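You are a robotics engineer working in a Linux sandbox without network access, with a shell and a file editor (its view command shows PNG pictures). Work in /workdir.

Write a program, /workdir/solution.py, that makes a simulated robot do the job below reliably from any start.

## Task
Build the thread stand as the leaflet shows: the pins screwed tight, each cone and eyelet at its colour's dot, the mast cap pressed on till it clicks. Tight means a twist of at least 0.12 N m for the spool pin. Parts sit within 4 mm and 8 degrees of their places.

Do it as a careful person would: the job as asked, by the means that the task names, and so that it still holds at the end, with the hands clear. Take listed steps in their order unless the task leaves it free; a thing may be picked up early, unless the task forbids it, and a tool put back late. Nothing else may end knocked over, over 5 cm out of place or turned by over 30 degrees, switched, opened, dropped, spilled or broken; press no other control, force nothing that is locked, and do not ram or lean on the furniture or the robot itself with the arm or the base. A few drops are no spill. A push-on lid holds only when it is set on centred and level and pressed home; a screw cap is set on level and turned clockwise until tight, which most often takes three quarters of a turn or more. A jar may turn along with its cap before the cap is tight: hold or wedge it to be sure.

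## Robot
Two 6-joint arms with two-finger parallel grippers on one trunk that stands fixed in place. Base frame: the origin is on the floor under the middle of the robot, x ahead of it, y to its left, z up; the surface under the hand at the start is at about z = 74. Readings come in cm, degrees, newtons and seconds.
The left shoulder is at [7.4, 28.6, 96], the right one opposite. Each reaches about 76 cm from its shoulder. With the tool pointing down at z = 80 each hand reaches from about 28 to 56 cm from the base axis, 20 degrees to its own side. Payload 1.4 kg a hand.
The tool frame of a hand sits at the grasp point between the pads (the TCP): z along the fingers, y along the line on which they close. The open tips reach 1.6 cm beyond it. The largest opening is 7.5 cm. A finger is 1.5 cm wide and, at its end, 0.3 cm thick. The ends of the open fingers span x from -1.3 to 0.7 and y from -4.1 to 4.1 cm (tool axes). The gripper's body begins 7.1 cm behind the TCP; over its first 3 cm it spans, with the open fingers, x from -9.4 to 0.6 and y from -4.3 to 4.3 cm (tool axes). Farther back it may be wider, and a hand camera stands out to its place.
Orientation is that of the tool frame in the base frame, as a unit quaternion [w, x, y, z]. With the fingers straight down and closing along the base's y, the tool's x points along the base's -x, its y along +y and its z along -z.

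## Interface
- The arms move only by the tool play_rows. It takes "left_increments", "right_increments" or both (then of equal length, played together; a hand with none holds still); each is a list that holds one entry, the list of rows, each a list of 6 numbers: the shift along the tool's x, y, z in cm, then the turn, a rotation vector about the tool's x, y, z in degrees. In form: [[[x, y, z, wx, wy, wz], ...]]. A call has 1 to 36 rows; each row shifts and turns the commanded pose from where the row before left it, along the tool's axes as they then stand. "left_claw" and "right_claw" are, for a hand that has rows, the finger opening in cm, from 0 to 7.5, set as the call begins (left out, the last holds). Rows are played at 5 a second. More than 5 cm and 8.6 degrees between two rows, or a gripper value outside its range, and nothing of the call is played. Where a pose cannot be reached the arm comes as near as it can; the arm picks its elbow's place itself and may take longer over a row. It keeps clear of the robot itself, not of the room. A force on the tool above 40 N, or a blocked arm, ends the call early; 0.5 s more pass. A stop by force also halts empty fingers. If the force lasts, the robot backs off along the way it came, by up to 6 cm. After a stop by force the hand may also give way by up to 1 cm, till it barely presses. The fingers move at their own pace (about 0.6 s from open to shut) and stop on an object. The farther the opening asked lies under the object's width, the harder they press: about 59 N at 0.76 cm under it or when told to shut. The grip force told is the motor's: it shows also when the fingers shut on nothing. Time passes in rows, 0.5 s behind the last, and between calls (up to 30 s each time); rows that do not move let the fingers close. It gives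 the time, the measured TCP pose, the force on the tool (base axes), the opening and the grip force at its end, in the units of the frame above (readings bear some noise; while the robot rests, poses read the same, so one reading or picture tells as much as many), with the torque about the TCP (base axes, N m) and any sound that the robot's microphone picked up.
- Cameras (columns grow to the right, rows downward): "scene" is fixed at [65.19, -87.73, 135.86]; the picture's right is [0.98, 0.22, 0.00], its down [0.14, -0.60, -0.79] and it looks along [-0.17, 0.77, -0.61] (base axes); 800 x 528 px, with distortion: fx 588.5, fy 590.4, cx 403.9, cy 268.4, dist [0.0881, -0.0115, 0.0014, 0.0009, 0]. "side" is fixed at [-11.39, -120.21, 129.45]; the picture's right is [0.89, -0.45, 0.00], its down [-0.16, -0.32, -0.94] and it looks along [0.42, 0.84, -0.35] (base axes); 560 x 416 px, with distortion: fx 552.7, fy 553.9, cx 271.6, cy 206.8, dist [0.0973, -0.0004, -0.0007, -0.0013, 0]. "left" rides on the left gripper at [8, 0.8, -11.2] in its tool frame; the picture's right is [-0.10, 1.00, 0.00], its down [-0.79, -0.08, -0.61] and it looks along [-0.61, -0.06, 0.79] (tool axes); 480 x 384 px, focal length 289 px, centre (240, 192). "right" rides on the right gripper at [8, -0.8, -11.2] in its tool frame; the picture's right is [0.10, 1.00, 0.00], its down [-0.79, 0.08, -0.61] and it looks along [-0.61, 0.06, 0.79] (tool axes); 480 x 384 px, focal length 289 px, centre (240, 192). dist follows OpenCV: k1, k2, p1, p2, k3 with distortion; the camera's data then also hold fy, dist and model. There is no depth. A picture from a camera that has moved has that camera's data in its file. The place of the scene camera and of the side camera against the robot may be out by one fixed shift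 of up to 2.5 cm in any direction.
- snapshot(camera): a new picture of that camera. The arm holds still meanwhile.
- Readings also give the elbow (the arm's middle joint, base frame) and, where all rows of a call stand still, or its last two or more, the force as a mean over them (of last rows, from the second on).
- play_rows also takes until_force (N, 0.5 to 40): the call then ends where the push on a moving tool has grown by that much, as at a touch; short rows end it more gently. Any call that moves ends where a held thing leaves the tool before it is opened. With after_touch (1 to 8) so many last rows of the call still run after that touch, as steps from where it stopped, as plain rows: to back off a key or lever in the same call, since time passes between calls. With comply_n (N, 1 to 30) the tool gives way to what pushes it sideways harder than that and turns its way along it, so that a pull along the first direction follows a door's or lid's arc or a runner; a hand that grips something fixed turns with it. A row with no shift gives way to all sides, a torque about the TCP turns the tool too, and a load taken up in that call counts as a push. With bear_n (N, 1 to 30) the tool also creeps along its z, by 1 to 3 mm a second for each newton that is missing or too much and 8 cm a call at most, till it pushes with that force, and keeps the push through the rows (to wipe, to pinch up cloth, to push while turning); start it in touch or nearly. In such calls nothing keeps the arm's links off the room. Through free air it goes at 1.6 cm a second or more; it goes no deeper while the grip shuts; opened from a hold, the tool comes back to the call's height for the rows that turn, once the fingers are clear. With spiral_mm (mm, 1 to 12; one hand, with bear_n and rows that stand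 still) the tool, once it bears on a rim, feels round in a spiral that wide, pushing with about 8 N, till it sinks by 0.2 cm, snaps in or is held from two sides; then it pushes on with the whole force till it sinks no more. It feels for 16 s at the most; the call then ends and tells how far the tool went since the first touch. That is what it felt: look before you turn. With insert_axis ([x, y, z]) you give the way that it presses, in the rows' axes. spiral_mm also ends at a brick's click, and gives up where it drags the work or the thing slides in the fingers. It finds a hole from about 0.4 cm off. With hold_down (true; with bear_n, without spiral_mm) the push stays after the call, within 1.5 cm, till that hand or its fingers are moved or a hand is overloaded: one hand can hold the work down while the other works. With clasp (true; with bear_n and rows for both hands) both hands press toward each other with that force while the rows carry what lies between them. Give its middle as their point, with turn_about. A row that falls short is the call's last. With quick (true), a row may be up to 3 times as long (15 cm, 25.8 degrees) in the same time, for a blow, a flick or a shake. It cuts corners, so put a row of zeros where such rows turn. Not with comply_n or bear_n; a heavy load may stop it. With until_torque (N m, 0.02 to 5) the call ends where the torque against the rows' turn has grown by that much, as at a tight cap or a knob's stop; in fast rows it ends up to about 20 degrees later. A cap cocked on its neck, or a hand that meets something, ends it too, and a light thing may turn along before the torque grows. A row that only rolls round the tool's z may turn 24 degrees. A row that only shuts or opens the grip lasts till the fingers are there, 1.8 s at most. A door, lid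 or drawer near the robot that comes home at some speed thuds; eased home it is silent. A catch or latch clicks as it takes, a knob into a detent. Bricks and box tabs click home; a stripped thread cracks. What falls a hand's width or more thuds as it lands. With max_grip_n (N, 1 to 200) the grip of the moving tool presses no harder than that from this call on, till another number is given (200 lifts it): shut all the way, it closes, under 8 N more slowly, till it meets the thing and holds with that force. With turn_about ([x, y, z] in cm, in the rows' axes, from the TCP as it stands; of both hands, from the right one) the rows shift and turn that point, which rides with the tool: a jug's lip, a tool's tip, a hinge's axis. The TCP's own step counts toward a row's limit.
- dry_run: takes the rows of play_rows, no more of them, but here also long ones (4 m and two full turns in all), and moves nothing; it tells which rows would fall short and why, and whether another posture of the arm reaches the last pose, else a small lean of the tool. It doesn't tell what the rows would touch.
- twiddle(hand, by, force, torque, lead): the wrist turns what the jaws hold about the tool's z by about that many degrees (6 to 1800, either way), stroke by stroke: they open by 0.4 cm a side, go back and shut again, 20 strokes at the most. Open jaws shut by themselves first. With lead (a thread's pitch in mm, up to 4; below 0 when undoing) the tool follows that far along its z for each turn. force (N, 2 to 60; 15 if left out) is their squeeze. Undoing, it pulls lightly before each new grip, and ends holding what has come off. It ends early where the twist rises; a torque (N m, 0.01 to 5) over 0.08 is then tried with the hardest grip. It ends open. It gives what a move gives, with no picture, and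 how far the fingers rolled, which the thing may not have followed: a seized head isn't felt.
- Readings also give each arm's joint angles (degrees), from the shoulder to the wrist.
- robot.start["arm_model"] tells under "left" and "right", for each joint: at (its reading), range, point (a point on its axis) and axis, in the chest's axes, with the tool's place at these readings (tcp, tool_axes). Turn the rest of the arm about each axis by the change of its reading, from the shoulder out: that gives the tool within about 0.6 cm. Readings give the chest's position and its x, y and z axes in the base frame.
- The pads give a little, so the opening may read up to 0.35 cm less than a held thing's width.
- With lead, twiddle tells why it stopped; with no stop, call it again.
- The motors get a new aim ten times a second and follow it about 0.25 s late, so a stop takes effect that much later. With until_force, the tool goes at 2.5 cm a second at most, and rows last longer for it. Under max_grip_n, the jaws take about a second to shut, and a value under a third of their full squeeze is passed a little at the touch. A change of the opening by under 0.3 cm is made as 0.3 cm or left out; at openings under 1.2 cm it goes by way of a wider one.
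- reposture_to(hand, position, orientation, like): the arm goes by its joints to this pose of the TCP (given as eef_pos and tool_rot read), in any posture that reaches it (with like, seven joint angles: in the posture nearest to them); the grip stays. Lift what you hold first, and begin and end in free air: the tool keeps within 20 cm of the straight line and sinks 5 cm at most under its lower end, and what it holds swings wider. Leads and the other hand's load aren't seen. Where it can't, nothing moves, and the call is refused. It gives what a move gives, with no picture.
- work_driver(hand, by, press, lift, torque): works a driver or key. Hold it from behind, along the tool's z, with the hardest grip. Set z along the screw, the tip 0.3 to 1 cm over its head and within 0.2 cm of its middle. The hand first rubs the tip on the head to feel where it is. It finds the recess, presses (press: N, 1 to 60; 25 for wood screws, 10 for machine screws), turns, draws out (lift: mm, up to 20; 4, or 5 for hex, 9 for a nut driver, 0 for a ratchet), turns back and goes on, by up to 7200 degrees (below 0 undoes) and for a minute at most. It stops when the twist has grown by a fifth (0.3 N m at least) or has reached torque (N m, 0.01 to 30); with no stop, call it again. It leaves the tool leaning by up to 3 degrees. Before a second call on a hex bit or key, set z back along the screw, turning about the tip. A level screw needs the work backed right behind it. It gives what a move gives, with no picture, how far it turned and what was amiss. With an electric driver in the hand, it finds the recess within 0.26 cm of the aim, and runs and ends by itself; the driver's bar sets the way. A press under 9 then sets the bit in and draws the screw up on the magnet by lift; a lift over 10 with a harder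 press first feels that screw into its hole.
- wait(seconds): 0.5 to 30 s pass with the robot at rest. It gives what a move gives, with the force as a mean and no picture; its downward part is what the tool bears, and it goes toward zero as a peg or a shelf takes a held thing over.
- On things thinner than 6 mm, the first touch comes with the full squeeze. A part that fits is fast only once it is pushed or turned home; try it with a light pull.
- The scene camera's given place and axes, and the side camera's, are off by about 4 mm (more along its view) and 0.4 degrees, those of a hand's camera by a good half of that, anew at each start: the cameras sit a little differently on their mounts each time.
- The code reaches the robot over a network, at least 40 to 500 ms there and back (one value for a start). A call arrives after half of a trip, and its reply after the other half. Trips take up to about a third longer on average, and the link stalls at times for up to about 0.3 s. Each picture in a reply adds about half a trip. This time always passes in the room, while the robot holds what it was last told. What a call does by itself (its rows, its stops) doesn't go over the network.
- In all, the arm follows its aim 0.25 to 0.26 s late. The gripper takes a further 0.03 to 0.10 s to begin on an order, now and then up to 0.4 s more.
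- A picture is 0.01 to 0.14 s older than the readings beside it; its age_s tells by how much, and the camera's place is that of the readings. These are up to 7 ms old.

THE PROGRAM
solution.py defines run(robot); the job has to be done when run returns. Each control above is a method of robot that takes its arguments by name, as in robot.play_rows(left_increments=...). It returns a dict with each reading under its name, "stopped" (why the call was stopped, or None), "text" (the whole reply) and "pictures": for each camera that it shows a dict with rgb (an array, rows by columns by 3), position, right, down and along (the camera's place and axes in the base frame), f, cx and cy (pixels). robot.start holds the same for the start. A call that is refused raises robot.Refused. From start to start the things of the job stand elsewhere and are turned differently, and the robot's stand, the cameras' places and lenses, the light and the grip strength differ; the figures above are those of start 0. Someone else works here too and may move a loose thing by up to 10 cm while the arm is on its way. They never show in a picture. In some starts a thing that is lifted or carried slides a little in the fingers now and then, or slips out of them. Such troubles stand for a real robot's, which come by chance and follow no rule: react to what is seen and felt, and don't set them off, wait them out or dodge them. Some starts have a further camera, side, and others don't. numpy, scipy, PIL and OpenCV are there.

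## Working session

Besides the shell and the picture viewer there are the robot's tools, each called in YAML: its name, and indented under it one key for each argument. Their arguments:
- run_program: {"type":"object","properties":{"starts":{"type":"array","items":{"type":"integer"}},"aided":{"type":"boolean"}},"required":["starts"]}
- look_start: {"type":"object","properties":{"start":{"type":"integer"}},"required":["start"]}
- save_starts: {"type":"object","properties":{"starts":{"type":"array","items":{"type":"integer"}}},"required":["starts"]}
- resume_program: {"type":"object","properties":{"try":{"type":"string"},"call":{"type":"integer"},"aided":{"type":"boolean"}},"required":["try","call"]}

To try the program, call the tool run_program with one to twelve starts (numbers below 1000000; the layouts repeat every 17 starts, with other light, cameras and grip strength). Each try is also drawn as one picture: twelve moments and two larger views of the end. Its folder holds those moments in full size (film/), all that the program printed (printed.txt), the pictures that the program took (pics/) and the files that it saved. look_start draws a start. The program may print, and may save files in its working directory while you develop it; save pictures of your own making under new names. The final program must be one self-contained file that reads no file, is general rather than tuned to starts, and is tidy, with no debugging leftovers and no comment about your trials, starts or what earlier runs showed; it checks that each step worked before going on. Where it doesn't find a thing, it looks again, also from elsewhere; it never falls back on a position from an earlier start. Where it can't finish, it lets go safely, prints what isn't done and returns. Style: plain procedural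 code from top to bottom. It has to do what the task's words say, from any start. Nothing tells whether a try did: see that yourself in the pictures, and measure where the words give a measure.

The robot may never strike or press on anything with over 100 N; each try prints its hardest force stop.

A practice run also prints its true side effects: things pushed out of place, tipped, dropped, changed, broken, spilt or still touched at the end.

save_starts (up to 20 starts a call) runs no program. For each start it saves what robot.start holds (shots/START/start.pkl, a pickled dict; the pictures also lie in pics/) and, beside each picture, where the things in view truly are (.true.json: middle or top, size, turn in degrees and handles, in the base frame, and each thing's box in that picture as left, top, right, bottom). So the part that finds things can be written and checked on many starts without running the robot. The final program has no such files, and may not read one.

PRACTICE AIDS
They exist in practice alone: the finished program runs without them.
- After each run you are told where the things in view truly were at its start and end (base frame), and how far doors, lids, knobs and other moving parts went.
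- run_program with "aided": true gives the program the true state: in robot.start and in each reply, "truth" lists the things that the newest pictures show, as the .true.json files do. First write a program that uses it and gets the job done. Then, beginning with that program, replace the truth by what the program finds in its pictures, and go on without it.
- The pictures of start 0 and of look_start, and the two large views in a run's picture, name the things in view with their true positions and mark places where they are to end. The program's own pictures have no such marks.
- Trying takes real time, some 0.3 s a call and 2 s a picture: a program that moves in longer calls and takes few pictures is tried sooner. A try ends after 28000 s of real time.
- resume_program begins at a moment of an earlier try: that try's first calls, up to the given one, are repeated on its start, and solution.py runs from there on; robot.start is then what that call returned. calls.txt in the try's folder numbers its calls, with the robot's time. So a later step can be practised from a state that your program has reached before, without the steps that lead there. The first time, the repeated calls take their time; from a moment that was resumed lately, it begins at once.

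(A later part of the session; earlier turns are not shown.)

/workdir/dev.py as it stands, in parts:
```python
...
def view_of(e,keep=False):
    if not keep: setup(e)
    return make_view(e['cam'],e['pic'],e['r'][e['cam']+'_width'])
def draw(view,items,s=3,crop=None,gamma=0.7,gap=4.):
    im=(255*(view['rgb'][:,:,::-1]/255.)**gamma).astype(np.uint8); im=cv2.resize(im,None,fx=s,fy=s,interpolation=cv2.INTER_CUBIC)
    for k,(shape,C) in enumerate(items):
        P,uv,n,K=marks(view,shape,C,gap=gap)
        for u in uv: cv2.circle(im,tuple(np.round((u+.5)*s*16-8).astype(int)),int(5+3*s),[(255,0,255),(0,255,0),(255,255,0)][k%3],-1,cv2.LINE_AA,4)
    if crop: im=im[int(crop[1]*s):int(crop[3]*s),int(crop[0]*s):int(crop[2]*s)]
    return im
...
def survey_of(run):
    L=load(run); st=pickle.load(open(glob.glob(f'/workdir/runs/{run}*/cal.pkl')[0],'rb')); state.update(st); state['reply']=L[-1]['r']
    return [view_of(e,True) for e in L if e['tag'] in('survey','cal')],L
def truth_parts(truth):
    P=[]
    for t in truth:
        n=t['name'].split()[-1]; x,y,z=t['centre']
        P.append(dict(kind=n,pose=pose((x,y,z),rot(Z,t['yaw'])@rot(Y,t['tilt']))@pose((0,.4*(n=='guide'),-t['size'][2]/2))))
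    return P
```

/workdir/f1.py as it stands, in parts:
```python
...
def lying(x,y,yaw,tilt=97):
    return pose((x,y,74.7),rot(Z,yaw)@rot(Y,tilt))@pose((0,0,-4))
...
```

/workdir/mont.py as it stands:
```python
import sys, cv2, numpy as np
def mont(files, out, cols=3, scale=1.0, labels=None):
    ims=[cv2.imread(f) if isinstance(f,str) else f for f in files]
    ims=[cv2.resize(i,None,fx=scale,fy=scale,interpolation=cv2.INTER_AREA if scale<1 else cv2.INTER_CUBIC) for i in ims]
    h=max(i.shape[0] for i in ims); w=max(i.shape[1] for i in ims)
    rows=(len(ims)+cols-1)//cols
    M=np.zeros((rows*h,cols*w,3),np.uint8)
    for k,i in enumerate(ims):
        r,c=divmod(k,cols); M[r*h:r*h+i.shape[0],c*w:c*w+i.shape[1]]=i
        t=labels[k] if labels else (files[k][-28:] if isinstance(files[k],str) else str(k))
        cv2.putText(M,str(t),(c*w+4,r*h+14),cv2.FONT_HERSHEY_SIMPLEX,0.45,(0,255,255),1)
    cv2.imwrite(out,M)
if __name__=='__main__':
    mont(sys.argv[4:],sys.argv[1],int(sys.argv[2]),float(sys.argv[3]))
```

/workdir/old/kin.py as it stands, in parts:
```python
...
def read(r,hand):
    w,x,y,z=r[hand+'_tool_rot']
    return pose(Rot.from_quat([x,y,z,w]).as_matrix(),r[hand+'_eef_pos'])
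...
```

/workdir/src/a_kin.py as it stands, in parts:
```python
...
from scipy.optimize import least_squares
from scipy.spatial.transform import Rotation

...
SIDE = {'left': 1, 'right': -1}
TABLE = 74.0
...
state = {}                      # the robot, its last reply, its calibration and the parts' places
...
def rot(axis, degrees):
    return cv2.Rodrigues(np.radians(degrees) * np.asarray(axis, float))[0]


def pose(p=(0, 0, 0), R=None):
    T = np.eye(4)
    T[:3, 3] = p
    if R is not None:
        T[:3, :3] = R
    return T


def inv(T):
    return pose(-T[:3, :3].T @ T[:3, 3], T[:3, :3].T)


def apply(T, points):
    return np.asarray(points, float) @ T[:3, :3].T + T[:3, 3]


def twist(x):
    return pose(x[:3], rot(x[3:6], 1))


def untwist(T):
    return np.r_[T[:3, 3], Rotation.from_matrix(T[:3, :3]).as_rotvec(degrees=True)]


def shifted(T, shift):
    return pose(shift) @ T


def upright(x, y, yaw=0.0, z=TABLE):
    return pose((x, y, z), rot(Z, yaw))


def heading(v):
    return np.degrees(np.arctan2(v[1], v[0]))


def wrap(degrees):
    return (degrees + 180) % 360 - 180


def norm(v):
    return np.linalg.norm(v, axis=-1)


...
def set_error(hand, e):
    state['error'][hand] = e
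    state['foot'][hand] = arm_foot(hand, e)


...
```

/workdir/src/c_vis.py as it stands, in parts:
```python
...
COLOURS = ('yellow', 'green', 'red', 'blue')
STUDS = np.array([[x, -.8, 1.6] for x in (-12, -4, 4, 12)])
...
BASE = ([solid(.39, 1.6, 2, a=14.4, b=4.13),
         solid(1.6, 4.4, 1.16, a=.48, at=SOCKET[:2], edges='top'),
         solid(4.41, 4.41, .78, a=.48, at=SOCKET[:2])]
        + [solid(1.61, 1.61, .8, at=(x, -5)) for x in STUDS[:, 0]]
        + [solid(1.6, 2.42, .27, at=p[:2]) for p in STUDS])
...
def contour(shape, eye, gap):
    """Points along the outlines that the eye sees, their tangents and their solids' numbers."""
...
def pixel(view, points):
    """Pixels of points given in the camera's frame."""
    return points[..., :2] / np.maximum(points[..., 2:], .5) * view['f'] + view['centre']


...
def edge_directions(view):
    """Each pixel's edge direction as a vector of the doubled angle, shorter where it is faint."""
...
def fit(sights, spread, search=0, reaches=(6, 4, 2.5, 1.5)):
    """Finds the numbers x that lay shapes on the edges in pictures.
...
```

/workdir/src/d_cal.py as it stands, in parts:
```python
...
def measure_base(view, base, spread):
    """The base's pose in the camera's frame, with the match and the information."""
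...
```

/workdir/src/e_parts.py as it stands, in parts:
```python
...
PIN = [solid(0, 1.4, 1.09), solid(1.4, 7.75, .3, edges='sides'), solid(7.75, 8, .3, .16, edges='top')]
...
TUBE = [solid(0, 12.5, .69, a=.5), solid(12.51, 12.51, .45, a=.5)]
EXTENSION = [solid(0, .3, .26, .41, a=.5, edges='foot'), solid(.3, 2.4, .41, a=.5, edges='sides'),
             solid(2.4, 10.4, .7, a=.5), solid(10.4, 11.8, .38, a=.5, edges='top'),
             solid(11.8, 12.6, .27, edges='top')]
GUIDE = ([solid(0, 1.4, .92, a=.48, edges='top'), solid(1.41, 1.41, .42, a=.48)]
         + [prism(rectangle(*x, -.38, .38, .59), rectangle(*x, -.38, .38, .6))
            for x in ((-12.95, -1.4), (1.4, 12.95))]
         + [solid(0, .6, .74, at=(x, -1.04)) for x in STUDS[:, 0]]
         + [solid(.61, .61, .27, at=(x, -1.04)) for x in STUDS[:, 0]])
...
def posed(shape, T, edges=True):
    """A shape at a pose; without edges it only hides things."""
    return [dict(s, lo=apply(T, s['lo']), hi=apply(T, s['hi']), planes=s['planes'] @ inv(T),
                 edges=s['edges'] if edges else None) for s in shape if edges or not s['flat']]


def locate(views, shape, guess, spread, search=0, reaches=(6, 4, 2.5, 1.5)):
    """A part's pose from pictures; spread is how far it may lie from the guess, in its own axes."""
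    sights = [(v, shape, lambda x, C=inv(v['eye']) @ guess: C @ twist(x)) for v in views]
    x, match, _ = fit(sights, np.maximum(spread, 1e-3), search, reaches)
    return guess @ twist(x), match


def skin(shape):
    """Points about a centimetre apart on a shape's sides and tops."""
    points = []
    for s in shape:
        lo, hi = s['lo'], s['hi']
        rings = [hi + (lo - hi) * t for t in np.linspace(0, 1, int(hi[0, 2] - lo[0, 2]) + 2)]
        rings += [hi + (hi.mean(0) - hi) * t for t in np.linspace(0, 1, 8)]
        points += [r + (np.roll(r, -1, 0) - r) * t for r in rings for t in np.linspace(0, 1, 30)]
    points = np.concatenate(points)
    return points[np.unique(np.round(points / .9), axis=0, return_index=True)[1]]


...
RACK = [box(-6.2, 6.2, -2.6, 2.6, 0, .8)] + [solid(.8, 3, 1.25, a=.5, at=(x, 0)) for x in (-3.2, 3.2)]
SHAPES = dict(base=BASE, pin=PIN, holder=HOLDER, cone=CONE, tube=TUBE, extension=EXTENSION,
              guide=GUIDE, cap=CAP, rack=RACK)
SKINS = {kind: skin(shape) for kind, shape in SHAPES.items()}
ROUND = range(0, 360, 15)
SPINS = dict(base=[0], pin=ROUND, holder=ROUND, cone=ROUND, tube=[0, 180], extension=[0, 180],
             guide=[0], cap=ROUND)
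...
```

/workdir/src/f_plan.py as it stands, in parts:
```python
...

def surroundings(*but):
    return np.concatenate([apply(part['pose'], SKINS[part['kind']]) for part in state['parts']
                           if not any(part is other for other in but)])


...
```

```bash
cd /workdir && python3 - <<'E'
p='src/e_parts.py'; s=open(p).read()
a=s.index("def locate(views"); b=s.index("def skin(shape)")
s=s[:a]+s[b:]
open(p,'w').write(s)
E
cat > src/g_find.py <<'E'


# ---------------------------------------------------------------- finding things

PAINTS = dict(yellow=(46, 8, .5), green=(120, 30, .2), red=(3, 11, .4), blue=(221, 20, .3),
              orange=(25, 7, .58))
CELL = .5
GRID = np.stack(np.meshgrid(np.arange(18, 90, CELL), np.arange(-72, 72, CELL), [TABLE], indexing='ij'), -1)[:, :, 0]


def paint(view, name):
    """How much each pixel looks like a colour, from 0 to 1."""
    if name not in view:
        hue, vivid, light = cv2.split(cv2.cvtColor(cv2.blur(view['rgb'], (2, 2)).astype(np.float32),
                                                   cv2.COLOR_RGB2HSV))
        if name in PAINTS:
            middle, spread, least = PAINTS[name]
            likeness = np.exp(-.5 * (wrap(hue - middle) / spread) ** 2) * np.clip((vivid - least) / .15, 0, 1)
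        elif name == 'white':
            likeness = np.clip((.32 - vivid) / .12, 0, 1) * np.clip((light - 70) / 40, 0, 1)
        else:
            likeness = np.clip((125 - light) / 35, 0, 1) * np.clip((.45 - vivid) / .15, 0, 1)
        view[name] = likeness * ~view['mask']
    return view[name]


def sample(view, image, points):
    """An image's values at a table of places, 0 outside the picture."""
    uv = pixel(view, apply(inv(view['eye']), points)).astype(np.float32)
    return cv2.remap(np.asarray(image, np.float32), uv, None, cv2.INTER_LINEAR)


def in_sight(view, points):
    return sample(view, ~view['mask'], points)


def best_row(maps, slack):
    """The score and the pose of the best row of yellow, green, red and blue spots in maps of the table."""
    size = 2 * int(slack / CELL) + 1
    maps = [cv2.blur(cv2.dilate(m, np.ones((size, size))), (3, 3)) for m in maps]
    best = 0, np.eye(4)
    for yaw in range(0, 360, 3):
        steps = np.round(np.outer(STUDS[:, 0], rot(Z, yaw)[:2, 0]) / CELL).astype(int)
        score = sum(np.roll(m, -step, (0, 1)) for m, step in zip(maps, steps))
        if score.max() > best[0]:
            best = score.max(), upright(*GRID.reshape(-1, 3)[score.argmax(), :2], yaw)
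    return best


def find_base(views):
    """A rough pose of the base from its dots, in pictures of an arm that is not yet calibrated."""
    found = []
    for view in views:
        on_plate = np.clip(4 * cv2.blur(paint(view, 'dark'), (25, 25)) - 1, 0, 1)
        score, row = best_row([sample(view, paint(view, c) * on_plate, GRID + 1.6 * Z) for c in COLOURS], 1)
        found.append((score, view, row @ pose(5 * Y)))
    for _, view, base in sorted(found, key=lambda f: -f[0])[:6]:
        sighting = measure_base(view, base, 3)
        if sighting[1] > .65:
            return base, (view, sighting)


def best_views(views, p, count):
    """The nearest views that show a place."""
    around = [p + [[0, 0, 0], [3, 0, 0], [-3, 0, 0], [0, 3, 0], [0, -3, 0]]]
    rated = [(in_sight(v, around).mean() / norm(v['eye'][:3, 3] - p), i) for i, v in enumerate(views)]
    return [views[i] for rating, i in sorted(rated, reverse=True)[:count] if rating > .008]


def on_edges(view, shape, T, shifts):
    """How much of a shape's outline lies on edges and how much is in sight, for shifts of its pose."""
    points, tangents, _ = contour(shape, apply(inv(T), view['eye'][:3, 3]), .4)
    C = inv(view['eye']) @ T
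    a, b = (pixel(view, apply(C, points + .01 * tangents)) - pixel(view, apply(C, points))).T
    across = np.c_[b * b - a * a, -2 * a * b] / (a * a + b * b + 1e-12)[:, None]
    places = apply(T, points) + shifts[:, None]
    return (sample(view, edge_directions(view), places) * across).sum(2).mean(1), in_sight(view, places).mean(1)


def scan(views, shape, rests, middles):
    """The best poses of a shape, one for each patch of table round the middles, the best first."""
    shifts = GRID[:21, :21].reshape(-1, 3) - GRID[10, 10]
    found = []
    for middle in middles:
        seeing = best_views(views, middle, 4)
        for rest in rests if seeing else []:
            T = shifted(rest, middle)
            hits, seen = np.sum([on_edges(v, shape, T, shifts) for v in seeing], 0)
            score = hits / (seen + .15 * len(seeing))
            found.append((score.max(), shifted(T, shifts[score.argmax()])))
    return sorted(found, key=lambda f: -f[0])


def locate(views, shape, guess, spread, search=0, reaches=(6, 4, 2.5, 1.5)):
    """A part's pose and match; spread is how far it may lie from the guess along and about the base's axes."""
    middle = pose(guess[:3, 3])

    def moved(x):
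        return middle @ twist(x) @ inv(middle) @ guess

    x, match, _ = fit([(v, shape, lambda x, C=inv(v['eye']): C @ moved(x)) for v in views],
                      np.maximum(spread, 1e-3), search, reaches)
    return moved(x), match


def painted(views, kind, T, name):
    """How much of a part has a colour."""
    inside = [apply(T, SKINS[kind] * [.6, .6, .9])]
    return (sum(sample(v, paint(v, name), inside).mean() for v in views)
            / (sum(in_sight(v, inside).mean() for v in views) + .01))


def likeness(views, kind, T):
    """How well the views show a part of this kind at a pose, from 0 to about 0.7."""
    hits, seen = np.array([on_edges(v, SHAPES[kind], T, np.zeros((1, 3))) for v in views])[..., 0].T
    best = np.argsort(-hits)[:max(2, len(views) - 2)]
    score = hits[best].sum() / (seen[best].sum() + .1 * len(best))
    if kind in LOOKS:
        score *= min(1, .4 + max(painted(views, kind, T, name) for name in LOOKS[kind]))
    return score


def resting(kind, tilt, yaw):
    """A part's pose on a surface through the origin, with its middle above the origin."""
    R = rot(Z, yaw) @ rot(Y, tilt)
    corners = np.concatenate([np.r_[s['lo'], s['hi']] for s in SHAPES[kind]])
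    T = pose(R=R) @ pose(-corners[:, 2].max() / 2 * Z)
    return shifted(T, -apply(T, corners)[:, 2].min() * Z)


def centre(part):
    return apply(part['pose'], SKINS[part['kind']][:, 2].max() / 2 * Z)


def apart(part, others):
    """The distance in plan between a part and the nearest of the others."""
    points = [apply(p['pose'], SKINS[p['kind']])[:, :2] for p in [part] + list(others)]
    return cKDTree(np.concatenate(points[1:] + [[[0, 0]]])).query(points[0])[0].min()


def candidates(views, kind, rests, middles, count):
    """Parts of a kind that the views may show, each with its score."""
    found = []
    for _, T in scan(views, SHAPES[kind], rests, middles):
        part = dict(kind=kind, pose=T)
        if len(found) < count and all(norm(centre(part) - centre(p)) > 1.5 or p['pose'][:3, 2] @ T[:3, 2] < .7
                                      for p in found):
            found.append(part)
    for part in found:
        seeing = best_views(views, centre(part), 6)
        if seeing:
            part['pose'] = locate(seeing[:4], SHAPES[kind], part['pose'], [.5, .5, 0, 0, 0, 8], reaches=(4, 3, 2))[0]
        part['score'] = likeness(seeing, kind, part['pose']) if seeing else 0
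    return found


def find_guide(views, others):
    spots = GRID + .6 * Z
    free = cKDTree(surroundings(parts=others)[:, :2]).query(GRID[..., :2], distance_upper_bound=1)[0] > .8
    seen = sum(in_sight(v, spots) for v in views)
    _, row = best_row([sum(sample(v, paint(v, c), spots) for v in views) * free / (seen + .3) for c in COLOURS], .5)
    seeing = best_views(views, row[:3, 3], 6)
    T = locate(seeing, GUIDE, row @ pose(1.04 * Y), [1, 1, 0, 0, 0, 3], search=6)[0]
    return dict(kind='guide', pose=T, score=likeness(seeing, 'guide', T) if seeing else 0)
E
python3 - <<'E'
p='/workdir/src/a_kin.py'; s=open(p).read()
s=s.replace("from scipy.spatial.transform","from scipy.spatial import ConvexHull, cKDTree\nfrom scipy.spatial.transform"); open(p,'w').write(s)
p='/workdir/src/f_plan.py'; s=open(p).read()
s=s.replace("""def surroundings(*but):
    return np.concatenate([apply(part['pose'], SKINS[part['kind']]) for part in state['parts']""","""def surroundings(*but, parts=None):
    return np.concatenate([apply(part['pose'], SKINS[part['kind']]) for part in parts or state['parts']"""); open(p,'w').write(s)
p='/workdir/src/e_parts.py'; s=open(p).read()
s=s.replace("ROUND = range","LOOKS = dict(holder=['white'], cone=COLOURS, extension=['dark'], cap=['orange'])\nROUND = range"); open(p,'w').write(s)
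E
cat > f9.py <<'E'
from dev import *
import time
for s in map(int,sys.argv[1:]):
    V,L=survey_of(f'021_start{s}'); P=truth_parts(state['truth0']); t0=time.time()
    keep=dict(state['error']); W=[view_of(e) for e in L if e['tag']=='survey']; f=find_base(W)
    for h in SIDE: set_error(h,keep[h])
    print(s,'base',untwist(inv(state['base'])@f[0])[[0,1,5]],round(f[1][1][1],2),round(time.time()-t0))
    base=dict(kind='base',pose=state['base']); g=find_guide(V,[base]); G=[p for p in P if p['kind']=='guide'][0]
    print('  guide',untwist(inv(G['pose'])@g['pose'])[[0,1,5]],round(g['score'],2))
    mid=GRID[10::20,10::20].reshape(-1,3)
    for kind,rests,n in (('cone',[(0,0)],8),('holder',[(0,0)],8),('tube',[(0,0),(0,60),(0,120)],4),('extension',[(0,0),(0,60),(0,120)],4),('cap',[(0,0)],10),('pin',[(0,0)]+[(97,a) for a in ROUND],24)):
        t0=time.time(); C=candidates(V,kind,[resting(kind,*r) for r in rests],mid,n); T=[p for p in P if p['kind']==kind]; out=[]
        for c in sorted(C,key=lambda c:-c['score'])[:len(T)+3]:
            d=min([norm(c['pose'][:3,3]-t['pose'][:3,3]) for t in T]+[99]); out.append(f"{c['score']*100:.0f}"+(f"({d:.1f})" if d<1 else 'x' if apart(c,P)>.3 else 'o'))
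        print('  ',kind,' '.join(out),f'{time.time()-t0:.0f}s',end=';')
    print()
E
python3 f9.py 17 18 19 20 > /tmp/a.txt & python3 f9.py 21 22 23 24 25 > /tmp/b.txt; wait; cat /tmp/a.txt /tmp/b.txt
```

```text
17 base [ 0.85  1.29 -2.61] 0.91 1
  guide [-0.   -0.15  1.  ] 0.41
   cone 57(0.1) 54(0.1) 53(0.6) 49(0.1) 39o 9x 7x 3s;   holder 49(0.1) 44(0.1) 40(0.5) 36(0.5) 13o 11o 10o 2s;   tube 34(0.8) 33o 32o 23o 4s;   extension 29(0.9) 11o 11o 10o 5s;   cap 65x 16x 13x 1s;   pin 48x 41(0.2) 41(0.2) 39o 38o 38o 38o 24s;
18 base [ 0.93 -2.54 -3.94] 0.89 1
  guide [ 0.03 -0.05  0.16] 0.56
   cone 61(0.2) 52(0.1) 51(0.2) 27(0.1) 8o 8o 8x 3s;   holder 52(0.2) 51(0.2) 45(0.3) 36(0.2) 14o 14o 11o 2s;   tube 36o 35o 25o 22x 5s;   extension 35o 14o 13o 8x 5s;   cap 67x 15x 14x 1s;   pin 47x 46o 46(0.1) 44o 43(0.2) 41o 41(0.2) 34s;
19 base [-1.33  2.57 -2.42] 0.94 1
  guide [-0.05 -0.03 -0.74] 0.53
   cone 62(0.2) 60(0.3) 56(0.3) 53(0.3) 31o 24o 8o 4s;   holder 52(0.5) 46(0.2) 44(0.1) 42(0.1) 13o 13o 13o 3s;   tube 47x 37x 36o 35(0.9) 6s;   extension 39(0.8) 32x 21o 19x 6s;   cap 70x 19o 15o 1s;   pin 51x 48x 42x 40o 38o 37(0.8) 36x 34s;
20 base [-0.58 -0.08 -2.72] 0.91 1
  guide [ 0.04  0.07 -0.53] 0.54
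   cone 59(0.2) 58(0.2) 50(0.2) 41(0.3) 24o 9x 6o 4s;   holder 50(0.1) 44(0.3) 44(0.5) 39(0.6) 13x 11o 11o 3s;   tube 38o 26x 25x 23o 6s;   extension 48(0.9) 19x 13x 12x 6s;   cap 61x 14o 14x 1s;   pin 49x 44(0.3) 41(0.3) 41o 40(0.6) 38o 36x 32s;
21 base [-0.9   0.36 -2.58] 0.96 1
  guide [-0.03 -0.06 -0.04] 0.53
   cone 67(0.3) 60(0.2) 55(0.3) 45(0.4) 14o 6x 5x 3s;   holder 48(0.1) 47(0.3) 45(0.1) 40(0.3) 15o 12o 9o 2s;   tube 42o 38o 29o 25o 5s;   extension 45(0.9) 15o 13x 10x 5s;   cap 71x 22o 19o 1s;   pin 43(0.2) 41o 41(0.3) 40x 38x 38o 36o 26s;
22 base [-1.67 -0.97 -3.31] 0.92 1
  guide [ 0.02  0.   -0.34] 0.59
   cone 60(0.1) 56(0.1) 54(0.2) 36(0.1) 8x 7x 7x 3s;   holder 49(0.2) 49(0.1) 46(0.2) 45(0.1) 25x 14o 12o 2s;   tube 41o 40x 30x 25x 5s;   extension 47(0.9) 24x 18x 13o 6s;   cap 70x 14o 14o 1s;   pin 45(0.1) 43(0.1) 40(0.2) 38x 38o 38(0.2) 38o 33s;
23 base [-0.15  0.73 -2.32] 0.92 1
  guide [ 0.07 -0.02  0.64] 0.59
   cone 57(0.1) 51(0.3) 48(0.1) 39(0.4) 7o 6x 5x 4s;   holder 50(0.1) 45(0.3) 43(0.3) 40(0.2) 13x 12o 11x 3s;   tube 43o 28x 24x 2x 6s;   extension 53(0.8) 15o 15x 9o 6s;   cap 72x 15o 14o 1s;   pin 42(0.4) 41o 41(0.3) 35o 35o 35o 35x 34s;
24 base [ 1.63 -3.22  1.44] 0.67 1
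  guide [-0.19  0.    0.16] 0.59
   cone 62(0.2) 56(0.2) 54(0.6) 40(0.5) 33o 7x 5o 4s;   holder 48(0.2) 44(0.2) 42(0.4) 41(0.2) 15o 13o 13o 3s;   tube 47x 35(0.8) 35o 26o 6s;   extension 39(0.9) 31x 21o 13o 6s;   cap 67x 19o 17o 1s;   pin 47(0.3) 41o 40x 40(0.4) 39(0.5) 39o 36o 35s;
25 base [-1.25  2.4   2.56] 0.83 1
  guide [-0.02  0.07 -0.36] 0.57
   cone 59(0.3) 59(0.3) 49(0.3) 48(0.3) 16x 8x 8x 4s;   holder 53(0.1) 51(0.3) 49(0.3) 49(0.1) 22x 11o 11o 3s;   tube 41o 27x 24o 20x 6s;   extension 39o 15x 14o 13x 6s;   cap 69x 17o 17o 1s;   pin 44(0.1) 39(0.2) 38o 37o 37o 37o 36x 34s;
```

```bash
cd /workdir && python3 - <<'E'
p='/workdir/src/g_find.py'; s=open(p).read()
a=s.index("def on_edges"); b=s.index("def locate(")
s=s[:a]+'''def on_edges(view, shape, T, shifts):
    """For shifts of a pose, how much of the outline lies on edges and how much is in sight.

    Each is told for the whole outline and for its rims, which a mere straight edge doesn't match.
    """
    points, tangents, _ = contour(shape, apply(inv(T), view['eye'][:3, 3]), .35)
    C = inv(view['eye']) @ T
    a, b = (pixel(view, apply(C, points + .01 * tangents)) - pixel(view, apply(C, points))).T
    across = np.c_[b * b - a * a, -2 * a * b] / (a * a + b * b + 1e-12)[:, None]
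    weights = np.c_[np.ones(len(points)), (abs(tangents[:, 2]) < .5) + 1e-6]
    weights /= weights.sum(0)
    places = apply(T, points) + shifts[:, None]
    return (sample(view, edge_directions(view), places) * across).sum(2) @ weights, in_sight(view, places) @ weights


def rating(measures):
    hits, seen = np.sum(measures, 0)
    return np.sqrt(np.maximum(hits / (seen + .12 * len(measures)), 0).prod(-1))


def scan(views, shape, rests, middles):
    """The best poses of a shape, one for each patch of table round the middles, the best first."""
    shifts = GRID[:21, :21].reshape(-1, 3) - GRID[10, 10]
    found = []
    for middle in middles:
        seeing = best_views(views, middle, 4)
        for rest in rests if seeing else []:
            T = shifted(rest, middle)
            score = rating([on_edges(v, shape, T, shifts) for v in seeing])
            found.append((score.max(), shifted(T, shifts[score.argmax()])))
    return sorted(found, key=lambda f: -f[0])


'''+s[b:]
a=s.index("    hits, seen = np.array([on_edges(v, SHAPES"); b=s.index("    if kind in LOOKS")
s=s[:a]+'''    measures = sorted((on_edges(v, SHAPES[kind], T, np.zeros((1, 3))) for v in views), key=lambda m: -m[0].sum())
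    score = rating(measures[:max(2, len(views) - 2)])[0]
'''+s[b:]
s=s.replace("[.5, .5, 0, 0, 0, 8], reaches=(4, 3, 2)","[.5, .5, 0, 0, 0, 8], reaches=(5, 4, 3, 2)")
s=s.replace("for rating, i in sorted(rated, reverse=True)[:count] if rating > .008]","for worth, i in sorted(rated, reverse=True)[:count] if worth > .008]")
open(p,'w').write(s)
p='/workdir/src/e_parts.py'; s=open(p).read()
s=s.replace("SHAPES = dict(base=BASE,","""IN_RACK = dict(tube=pose((-3.2, 0, .78)), extension=pose((3.2, 0, .78)))
FULL_RACK = RACK + posed(TUBE, IN_RACK['tube']) + posed(EXTENSION, IN_RACK['extension'])
SHAPES = dict(full_rack=FULL_RACK, base=BASE,""")
open(p,'w').write(s)
E
cat > f9.py <<'E'
from dev import *
import time
for s in map(int,sys.argv[1:]):
    V,L=survey_of(f'021_start{s}'); P=truth_parts(state['truth0']); t0=time.time()
    a,b=[[p for p in P if p['kind']==k][0]['pose'] for k in('tube','extension')]; P.append(dict(kind='full_rack',pose=upright(*(a[:2,3]+b[:2,3])/2,heading(a[:,0]))))
    mid=GRID[10::20,10::20].reshape(-1,3); print(s,end='')
    for kind,rests,n in (('cone',[(0,0)],8),('holder',[(0,0)],8),('cap',[(0,0)],10),('full_rack',[(0,a) for a in ROUND],4),('pin',[(0,0)]+[(97,a) for a in ROUND],24)):
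        t0=time.time(); C=candidates(V,kind,[resting(kind,*r) for r in rests],mid,n); T=[p for p in P if p['kind']==kind]; out=[]
        for c in sorted(C,key=lambda c:-c['score'])[:len(T)+3]:
            d=min([norm(c['pose'][:3,3]-t['pose'][:3,3]) for t in T]+[99]); out.append(f"{c['score']*100:.0f}"+(f"({d:.1f})" if d<1 else 'x' if apart(c,P)>.3 else 'o'))
        print('  ',kind,' '.join(out),f'{time.time()-t0:.0f}s',end=';')
    print()
E
export OMP_NUM_THREADS=1; python3 f9.py 17 18 19 20 > /tmp/a.txt & python3 f9.py 21 22 23 24 25 > /tmp/b.txt; wait; cat /tmp/a.txt /tmp/b.txt
cat > f10.py <<'E'
from dev import *
ims=[]
for s in (17,20,24):
    V,L=survey_of(f'021_start{s}'); P=truth_parts(state['truth0'])
    a,b=[[p for p in P if p['kind']==k][0]['pose'] for k in('tube','extension')]; T=upright(*(a[:2,3]+b[:2,3])/2,heading(a[:,0]))
    for v in best_views(V,T[:3,3],2): C=inv(v['eye'])@T; ims.append(draw(v,[(FULL_RACK,C)],2,around(v,C,(0,0,5),110)))
mont(ims,'v/a.png',3)
E
python3 f10.py
```

```text
Still running in the background as job /tmp/bash_jobs.1000/5664a34d632d (pid 3586).
```

View /workdir/v/a.png

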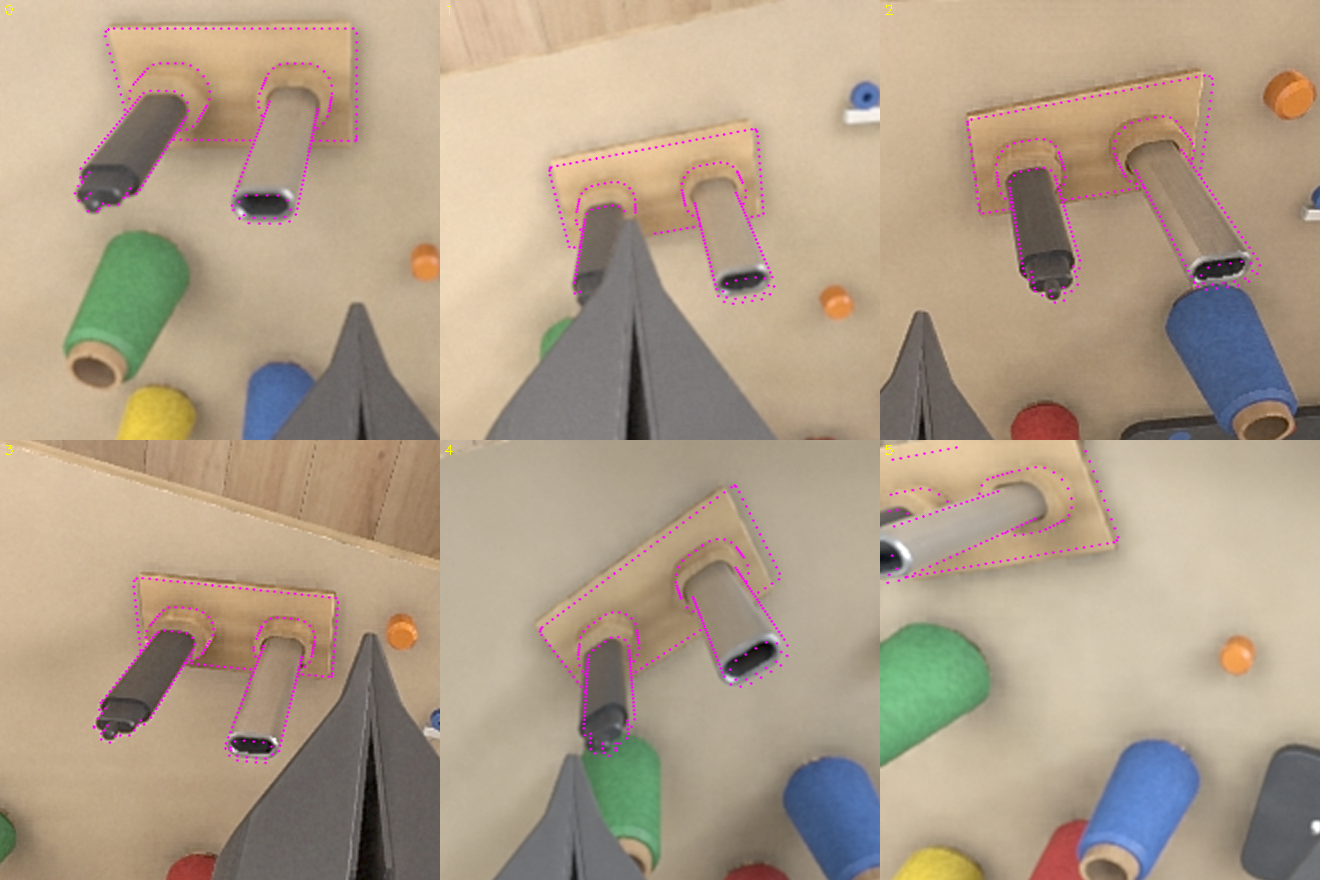

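```bash
cd /workdir; sleep 60; cat /tmp/a.txt /tmp/b.txt; cat /tmp/bash_jobs.1000/5664a34d632d/rc; ps aux | grep f9 | head -3
```

```text
17   cone 53(0.1) 50(0.1) 47(0.5) 45(0.1) 37o 10x 8x 5s;   holder 48(0.1) 43(0.1) 39(0.5) 31(0.4) 12o 11o 10o 3s;   cap 63x 16x 15x 1s;   full_rack 30(0.1) 17o 16x 15o 214s;   pin 33(0.2) 32(0.2) 32x 30x 29x 26x 25o 37s;
18   cone 56(0.2) 46(0.1) 45(0.2) 28o 23(0.1) 10x 7o 5s;   holder 50(0.2) 49(0.2) 43(0.3) 35(0.2) 22x 14o 14o 3s;   cap 66x 15x 14o 1s;   full_rack 37(0.1) 23o 18o 17o 151s;   pin 35(0.1) 30x 29o 29x 29x 26o 25x 35s;
19   cone 59(0.2) 51(0.3) 49(0.3) 49(0.3) 25o 20o 6x 5s;   holder 50(0.5) 45(0.2) 42(0.1) 41(0.1) 13o 13o 13o 4s;   cap 69x 19o 16o 1s;   full_rack 32(0.1) 21o 20o 13o 158s;   pin 30x 30x 29x 28x 27x 27(0.8) 26o 34s;
20   cone 55(0.2) 51(0.2) 45(0.2) 40(0.3) 8x 6o 6o 4s;   holder 49(0.1) 42(0.5) 42(0.3) 37(0.5) 12o 11o 9o 3s;   cap 59x 17o 14o 1s;   full_rack 31(0.2) 18o 14o 9o 127s;   pin 40x 30(0.3) 26x 26x 23x 23(0.5) 23x 25s;
21   cone 63(0.3) 56(0.2) 51(0.3) 42(0.4) 8o 7x 6o 5s;   holder 46(0.1) 46(0.3) 42(0.1) 37(0.3) 16o 12o 9o 3s;   cap 70x 22o 20o 1s;   full_rack 34(0.2) 15o 12o 8x 223s;   pin 30(0.7) 30(0.1) 29x 29x 26x 26x 26x 38s;
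22   cone 57(0.1) 52(0.1) 50(0.2) 32(0.1) 8x 8x 7x 5s;   holder 48(0.2) 47(0.1) 45(0.2) 44(0.1) 30x 14o 12o 3s;   cap 69x 15o 15o 1s;   full_rack 33(0.3) 14x 14x 13o 156s;   pin 41(0.2) 36x 33x 31x 30(0.2) 29o 27(0.2) 37s;
23   cone 52(0.1) 44(0.1) 43(0.3) 36(0.4) 8o 7o 6x 5s;   holder 48(0.1) 44(0.3) 42(0.3) 39(0.2) 14x 12o 12x 3s;   cap 69x 16o 14o 1s;   full_rack 33(0.1) 17o 16o 12o 152s;   pin 36x 32x 32(0.2) 31x 30x 30o 30x 32s;
24   cone 57(0.2) 51(0.2) 49(0.6) 36(0.4) 31o 7x 6o 4s;   holder 47(0.2) 43(0.2) 42(0.4) 41(0.2) 15o 13o 13o 3s;   cap 65x 19o 17o 1s;   full_rack 34(0.2) 24o 18o 17o 129s;   pin 36(0.2) 30(0.4) 28x 27o 26x 26x 26o 26s;
25   cone 55(0.3) 54(0.3) 44(0.3) 42(0.3) 8x 8x 8x 3s;   holder 52(0.1) 49(0.3) 49(0.3) 47(0.1) 26x 18x 12o 2s;   cap 68x 18o 17o 1s;   full_rack 36(0.2) 16o 16o 12x 113s;   pin 32o 31(0.1) 30x 30(0.1) 30(0.2) 30x 28x 26s;
0
agent     3622  0.0  0.0   4320  2584 ?        S    22:27   0:00 grep f9
```

```bash
cd /workdir && cat > f10.py <<'E'
from dev import *
ims=[]
def busy(views):
    spots=GRID+.7*Z; out=[]
    for v in views:
        e=cv2.dilate(norm(edge_directions(v)),np.ones((3,3)))
        ok=(sample(v,cv2.erode((~v['mask']).astype(np.uint8),np.ones((7,7))),spots)>.99)&(norm(spots-v['eye'][:3,3])<62)
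        out.append(np.where(ok,sample(v,e,spots),np.nan))
    out=np.array(out); n=(~np.isnan(out)).sum(0)
    return np.where(n>0,np.nanpercentile(out,25,axis=0),1),n
import warnings; warnings.simplefilter('ignore')
for s in (17,18,19,24,25):
    V,L=survey_of(f'021_start{s}'); b,n=busy(V)
    im=cv2.cvtColor((255-np.clip(b*1.5,0,1)*255).astype(np.uint8),cv2.COLOR_GRAY2BGR); im[n<2,0]=0
    ims.append(cv2.resize(np.ascontiguousarray(im.transpose(1,0,2)[::-1]),None,fx=2.4,fy=2.4))
mont(ims,'v/b.png',5)
E
time python3 f10.py
```

```text
real	0m10.663s
user	0m10.276s
sys	0m0.364s
```

View /workdir/v/b.png

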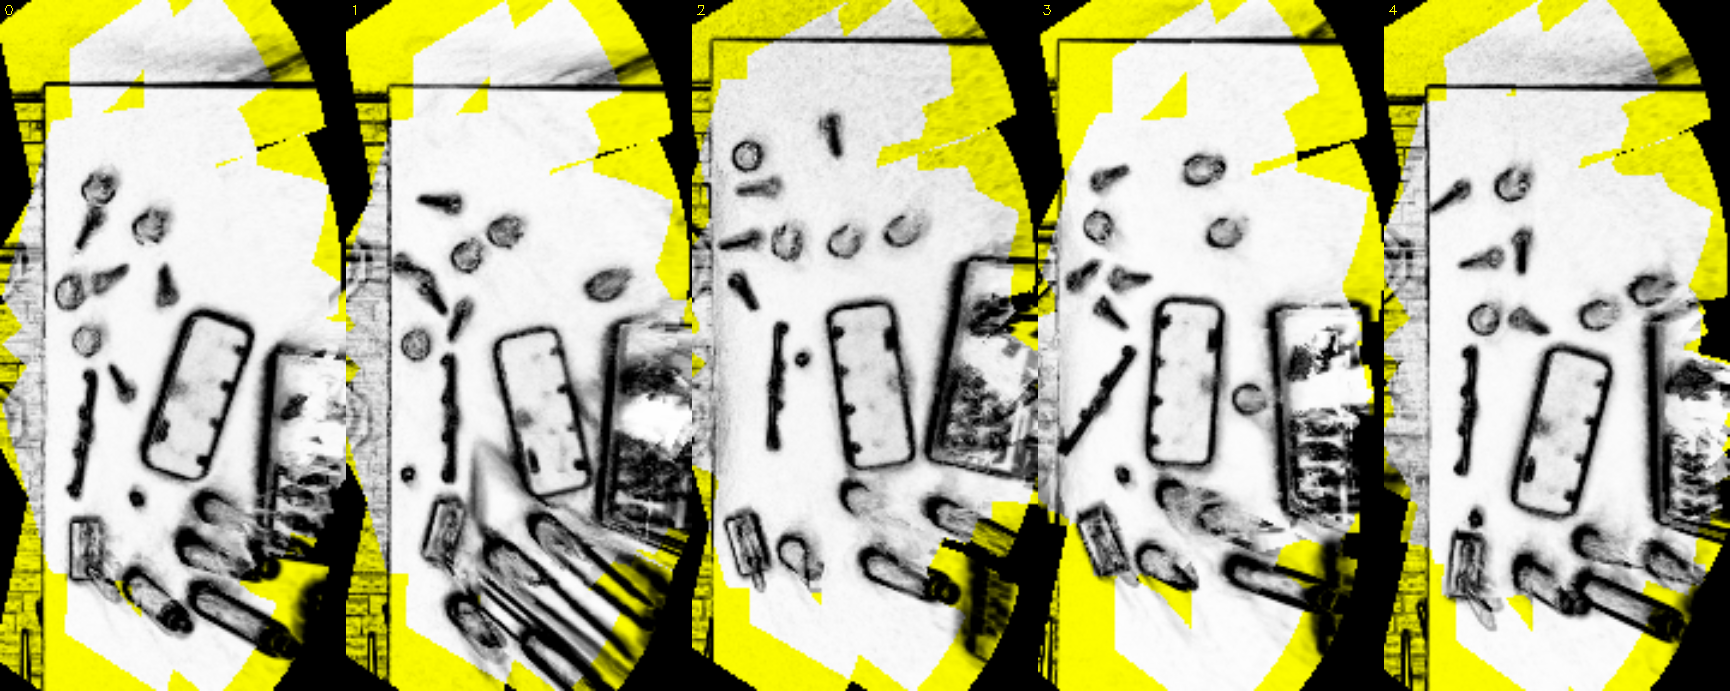

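```bash
cd /workdir && python3 - <<'E'
p='/workdir/src/g_find.py'; s=open(p).read()
a=s.index("def scan("); b=s.index("def locate(")
s=s[:a]+'''def scan(views, shape, rests, allowed, level=0.0):
    """A shape's best pose for each way of resting in each patch of the allowed cells, the best first."""
    found = []
    cells = np.argwhere(allowed)
    patches = (cells - cells.min(0, initial=999)) // 24
    for patch in np.unique(patches, axis=0):
        places = GRID[tuple(cells[(patches == patch).all(1)].T)] + level * Z
        middle = places.mean(0)
        seeing = best_views(views, middle, 4)
        for rest in rests if seeing else []:
            score = rating([on_edges(v, shape, shifted(rest, middle), places - middle) for v in seeing])
            found.append((score.max(), shifted(rest, places[score.argmax()])))
    return [T for _, T in sorted(found, key=lambda f: -f[0])]


'''+s[b:]
a=s.index("def candidates(")
s=s[:a]+'''def distance_map(points):
    return cKDTree(points[:, :2]).query(GRID[..., :2], distance_upper_bound=15)[0]


def bare_table(views, base):
    """The cells of the table on which nothing lies: they show no edges and join up round the base."""
    spots = GRID + .7 * Z
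    edges = []
    for view in views:
        seen = (in_sight(view, spots) > .99) & (norm(spots - view['eye'][:3, 3]) < 62)
        strength = cv2.dilate(np.maximum(norm(edge_directions(view)), view['mask']), np.ones((3, 3)))
        edges.append(np.where(seen, sample(view, strength, spots), 9))
    edges = np.sort(edges, 0)
    low = np.take_along_axis(edges, (edges < 9).sum(0, keepdims=True) // 4, 0)[0]
    regions = cv2.connectedComponents((low < .2).astype(np.uint8), connectivity=4)[1]
    ring = regions[(abs(distance_map(surroundings(parts=[base])) - 4) < 2) & (regions > 0)]
    return regions == np.bincount(ring).argmax()


def candidates(views, kind, rests, allowed, count, level=0.0):
    """Parts of a kind that the views may show, the likeliest first, each with its score."""
    found = []
    for T in scan(views, SHAPES[kind], rests, allowed, level):
        part = dict(kind=kind, pose=T)
        if len(found) < count and all(norm(centre(part) - centre(p)) > 1.5
                                      or abs(p['pose'] - T)[:3, :3].max() > .6 for p in found):
            found.append(part)
    for part in found:
        seeing = best_views(views, centre(part), 6)
        if seeing:
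            part['pose'] = locate(seeing[:4], SHAPES[kind], part['pose'], [.5, .5, 0, 0, 0, 8], reaches=(5, 4, 3, 2))[0]
        part['score'] = likeness(seeing, kind, part['pose']) if seeing else 0
    return sorted(found, key=lambda part: -part['score'])


def find_guide(views, allowed):
    spots = GRID + .6 * Z
    seen = sum(in_sight(v, spots) for v in views)
    _, row = best_row([sum(sample(v, paint(v, c), spots) for v in views) * allowed / (seen + .3) for c in COLOURS], .5)
    seeing = best_views(views, row[:3, 3], 6)
    T = locate(seeing, GUIDE, row @ pose(1.04 * Y), [1, 1, 0, 0, 0, 3], search=6)[0]
    return [dict(kind='guide', pose=T, score=likeness(seeing, 'guide', T))] if seeing else []


def find_rack(views, allowed):
    """The rack with the mast's two pieces in it, sought round each dark upright thing."""
    found = []
    for part in candidates(views, 'extension', [upright(0, 0, a, .78) for a in (0, 60, 120)], allowed, 4)[:2]:
        rests = [upright(0, 0, a, 0) @ pose(-3.2 * X) for a in ROUND]
        found += candidates(views, 'full_rack', rests, norm(GRID - part['pose'][:3, 3]) < 1.8, 3)
    return sorted(found, key=lambda part: -part['score'])


def find_parts(views, base):
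    """The loose parts that the views show, each kind in the number that the leaflet names at most."""
    bare = state['bare'] = bare_table(views, base)
    on_table = cv2.blur(bare.astype(np.float32), (29, 29))
    parts = [base]
    for kind, count in dict(guide=1, cone=4, holder=4, cap=1, full_rack=1, pin=4).items():
        allowed = (distance_map(surroundings(parts=parts)) > .9) & (on_table > (0 if kind == 'cone' else .08))
        if kind == 'guide':
            found = find_guide(views, allowed)
        elif kind == 'full_rack':
            found = find_rack(views, allowed)
        elif kind == 'pin':
            found = candidates(views, kind, rests_of(kind, 2), allowed & ~bare & (on_table > .3), 24)
        else:
            found = candidates(views, kind, rests_of(kind, 1), allowed, 10)
        for part in found:
            if count and part['score'] > .17 and apart(part, parts) > .35:
                parts.append(part)
                count -= 1
    return parts
'''
s=s.replace('''def centre(part):''','''def rests_of(kind, ways):
    """The poses in which a part may rest, for the likeliest so many ways of lying."""
    return [resting(kind, tilt, yaw) for tilt in TILTS[kind][:ways]
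            for yaw in (ROUND if tilt % 180 or SPINS[kind] != ROUND else [0])]


def centre(part):''')
open(p,'w').write(s)
p='/workdir/src/e_parts.py'; s=open(p).read()
s=s.replace("ROUND = range","TILTS = dict(pin=[0, 97], holder=[0, 107.3, 180], cone=[0, 94.8], cap=[0, 90, 180], tube=[0], extension=[0], guide=[0])\nROUND = range"); open(p,'w').write(s)
E
cat > f9.py <<'E'
from dev import *
import time
_c=candidates
def candidates(*a):
    global last; last=_c(*a); return last
for s in sys.argv[1:]:
    V,L=survey_of(f'02?_start{s}'); P=truth_parts(state['truth0']); t0=time.time()
    a,b=[[p for p in P if p['kind']==k][0]['pose'] for k in('tube','extension')]; P.append(dict(kind='full_rack',pose=upright(*(a[:2,3]+b[:2,3])/2,heading(a[:,0]))))
    F=find_parts(V,dict(kind='base',pose=state['base'])); out=[]
    for c in F[1:]:
        d=min([norm(c['pose'][:3,3]-t['pose'][:3,3]) for t in P if t['kind']==c['kind']]+[0 if c['kind']=='cap' else 99]); out.append(f"{c['kind'][:2]}{c['score']*100:.0f}"+(f"({d:.1f})" if d>.5 else ''))
    print(s,len(F),*out,'next',[int(100*c['score']) for c in last if apart(c,F)>.35][:3],f'{time.time()-t0:.0f}s')
E
export OMP_NUM_THREADS=1; timeout 500 python3 f9.py 17 18 19 20 > /tmp/a.txt 2>&1 & timeout 500 python3 f9.py 21 22 23 24 25 > /tmp/b.txt 2>&1; wait; cat /tmp/a.txt /tmp/b.txt
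```

```text
Traceback (most recent call last):
  File "/workdir/f9.py", line 12, in <module>
    print(s,len(F),*out,'next',[int(100*c['score']) for c in last if apart(c,F)>.35][:3],f'{time.time()-t0:.0f}s')
                                                             ^^^^
NameError: name 'last' is not defined. Did you mean: 'list'?
Traceback (most recent call last):
  File "/workdir/f9.py", line 12, in <module>
    print(s,len(F),*out,'next',[int(100*c['score']) for c in last if apart(c,F)>.35][:3],f'{time.time()-t0:.0f}s')
                                                             ^^^^
NameError: name 'last' is not defined. Did you mean: 'list'?
```

```bash
cd /workdir && sed -i 's/^for s in sys.argv/import dev; dev.candidates=candidates\nfor s in sys.argv/' f9.py; export OMP_NUM_THREADS=1; timeout 500 python3 f9.py 17 18 19 20 > /tmp/a.txt 2>&1 & timeout 500 python3 f9.py 21 22 23 24 25 > /tmp/b.txt 2>&1; wait; cat /tmp/a.txt /tmp/b.txt
```

```text
17 15 gu41 co53 co51 co47(0.5) co45 ho48 ho39(0.5) ho35(0.5) ca61 fu30 pi33 pi32 pi25 pi23(38.1) next [19, 15, 12] 16s
18 16 gu55 co56 co46 co45 co23 ho50 ho49 ho43 ho35 ca66 fu35 pi35 pi26 pi23(82.4) pi21 next [17, 17, 16] 13s
19 16 gu53 co59 co51 co49 co49 ho50(0.5) ho45 ho42 ho35 ca70 fu32 pi28(84.1) pi27(0.8) pi26(65.1) pi24(58.4) next [22, 22, 19] 16s
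20 15 gu53 co55 co51 co45 ho49 ho42 ho42 ho37(0.6) ca59 fu31 pi34 pi30 pi26 pi23(0.5) next [22, 19, 19] 17s
21 16 gu52 co63 co56 co51 co42 ho46 ho46 ho42 ho37 ca70 fu34 pi36 pi34 pi30(0.7) pi30 next [20, 20, 19] 19s
22 16 gu59 co57 co52 co51 co32 ho47 ho45 ho44 ho30(75.4) ca69 fu33 pi41 pi33 pi28 pi27 next [23, 22, 21] 17s
23 16 gu58 co52 co44 co43 co36 ho48 ho44 ho42 ho42 ca69 fu32 pi33 pi30 pi24 pi24(3.4) next [21, 18, 18] 16s
24 16 gu58 co57 co51 co44 co40(0.6) ho47 ho43 ho42 ho41 ca65 fu38 pi36 pi30 pi25 pi23(52.8) next [22, 22, 19] 18s
25 16 gu56 co55 co54 co45 co42 ho52 ho49 ho49 ho47 ca68 fu36 pi30 pi30 pi28 pi28(53.0) next [19, 18] 15s
```

```bash
cd /workdir && cat > f10.py <<'E'
from dev import *
ims=[];lab=[]
for s in (19,23,24):
    V,L=survey_of(f'021_start{s}'); P=truth_parts(state['truth0']); F=find_parts(V,dict(kind='base',pose=state['base']))
    T=[p for p in P if p['kind']=='pin']; bad=[c for c in F if c['kind']=='pin' and min(norm(c['pose'][:3,3]-t['pose'][:3,3]) for t in T)>1]
    for p in T[:2]+bad[:1]:
        W=best_views(V,centre(p),6); print(s,centre(p),round(likeness(W,'pin',p['pose']),2),[np.round(on_edges(v,PIN,p['pose'],np.zeros((1,3)))[0][0],2).tolist() for v in W])
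        for v in W[:3]: C=inv(v['eye'])@p['pose']; ims.append(cv2.resize(draw(v,[(PIN,C)],2,around(v,C,(0,0,4),50),gap=5),(200,200))); lab.append(str(s))
mont(ims,'v/b.png',9,1,lab)
E
python3 f10.py
```

```text
19 [28.93 10.5  74.72] 0.23 [[0.4, 0.07], [0.29, -0.03], [0.41, 0.03], [0.46, 0.25]]
19 [27.72 20.83 74.72] 0.19 [[0.32, -0.11], [0.3, -0.18], [0.46, 0.16], [0.32, 0.08]]
19 [ 26.76 -71.59  74.78] 0.28 [[0.33, 0.53], [0.1, 0.36], [0.15, 0.23]]
23 [55.18 18.21 74.72] 0.33 [[0.39, 0.28], [0.25, 0.16], [0.34, 0.23], [0.45, 0.37], [0.4, 0.34], [0.27, 0.19]]
23 [48.1  25.22 74.72] 0.21 [[0.51, 0.28], [0.37, -0.02], [0.23, 0.01], [0.24, -0.06], [0.48, 0.19], [0.24, 0.06]]
23 [27.56 21.49 74.78] 0.24 [[0.15, 0.15], [0.33, 0.44], [0.05, 0.06], [0.01, 0.02]]
24 [33.2   5.78 74.72] 0.19 [[0.34, -0.01], [0.37, 0.11], [0.29, -0.05], [0.4, 0.07], [0.17, 0.0], [0.44, 0.21]]
24 [27.5  14.42 74.72] 0.36 [[0.2, -0.27], [0.33, 0.17], [0.4, 0.43], [0.49, 0.3]]
24 [ 73.   -15.52  74.78] 0.23 [[0.14, 0.01], [0.12, 0.61], [0.13, 0.57], [0.35, 0.3], [-0.01, 0.15], [-0.05, 0.02]]
```

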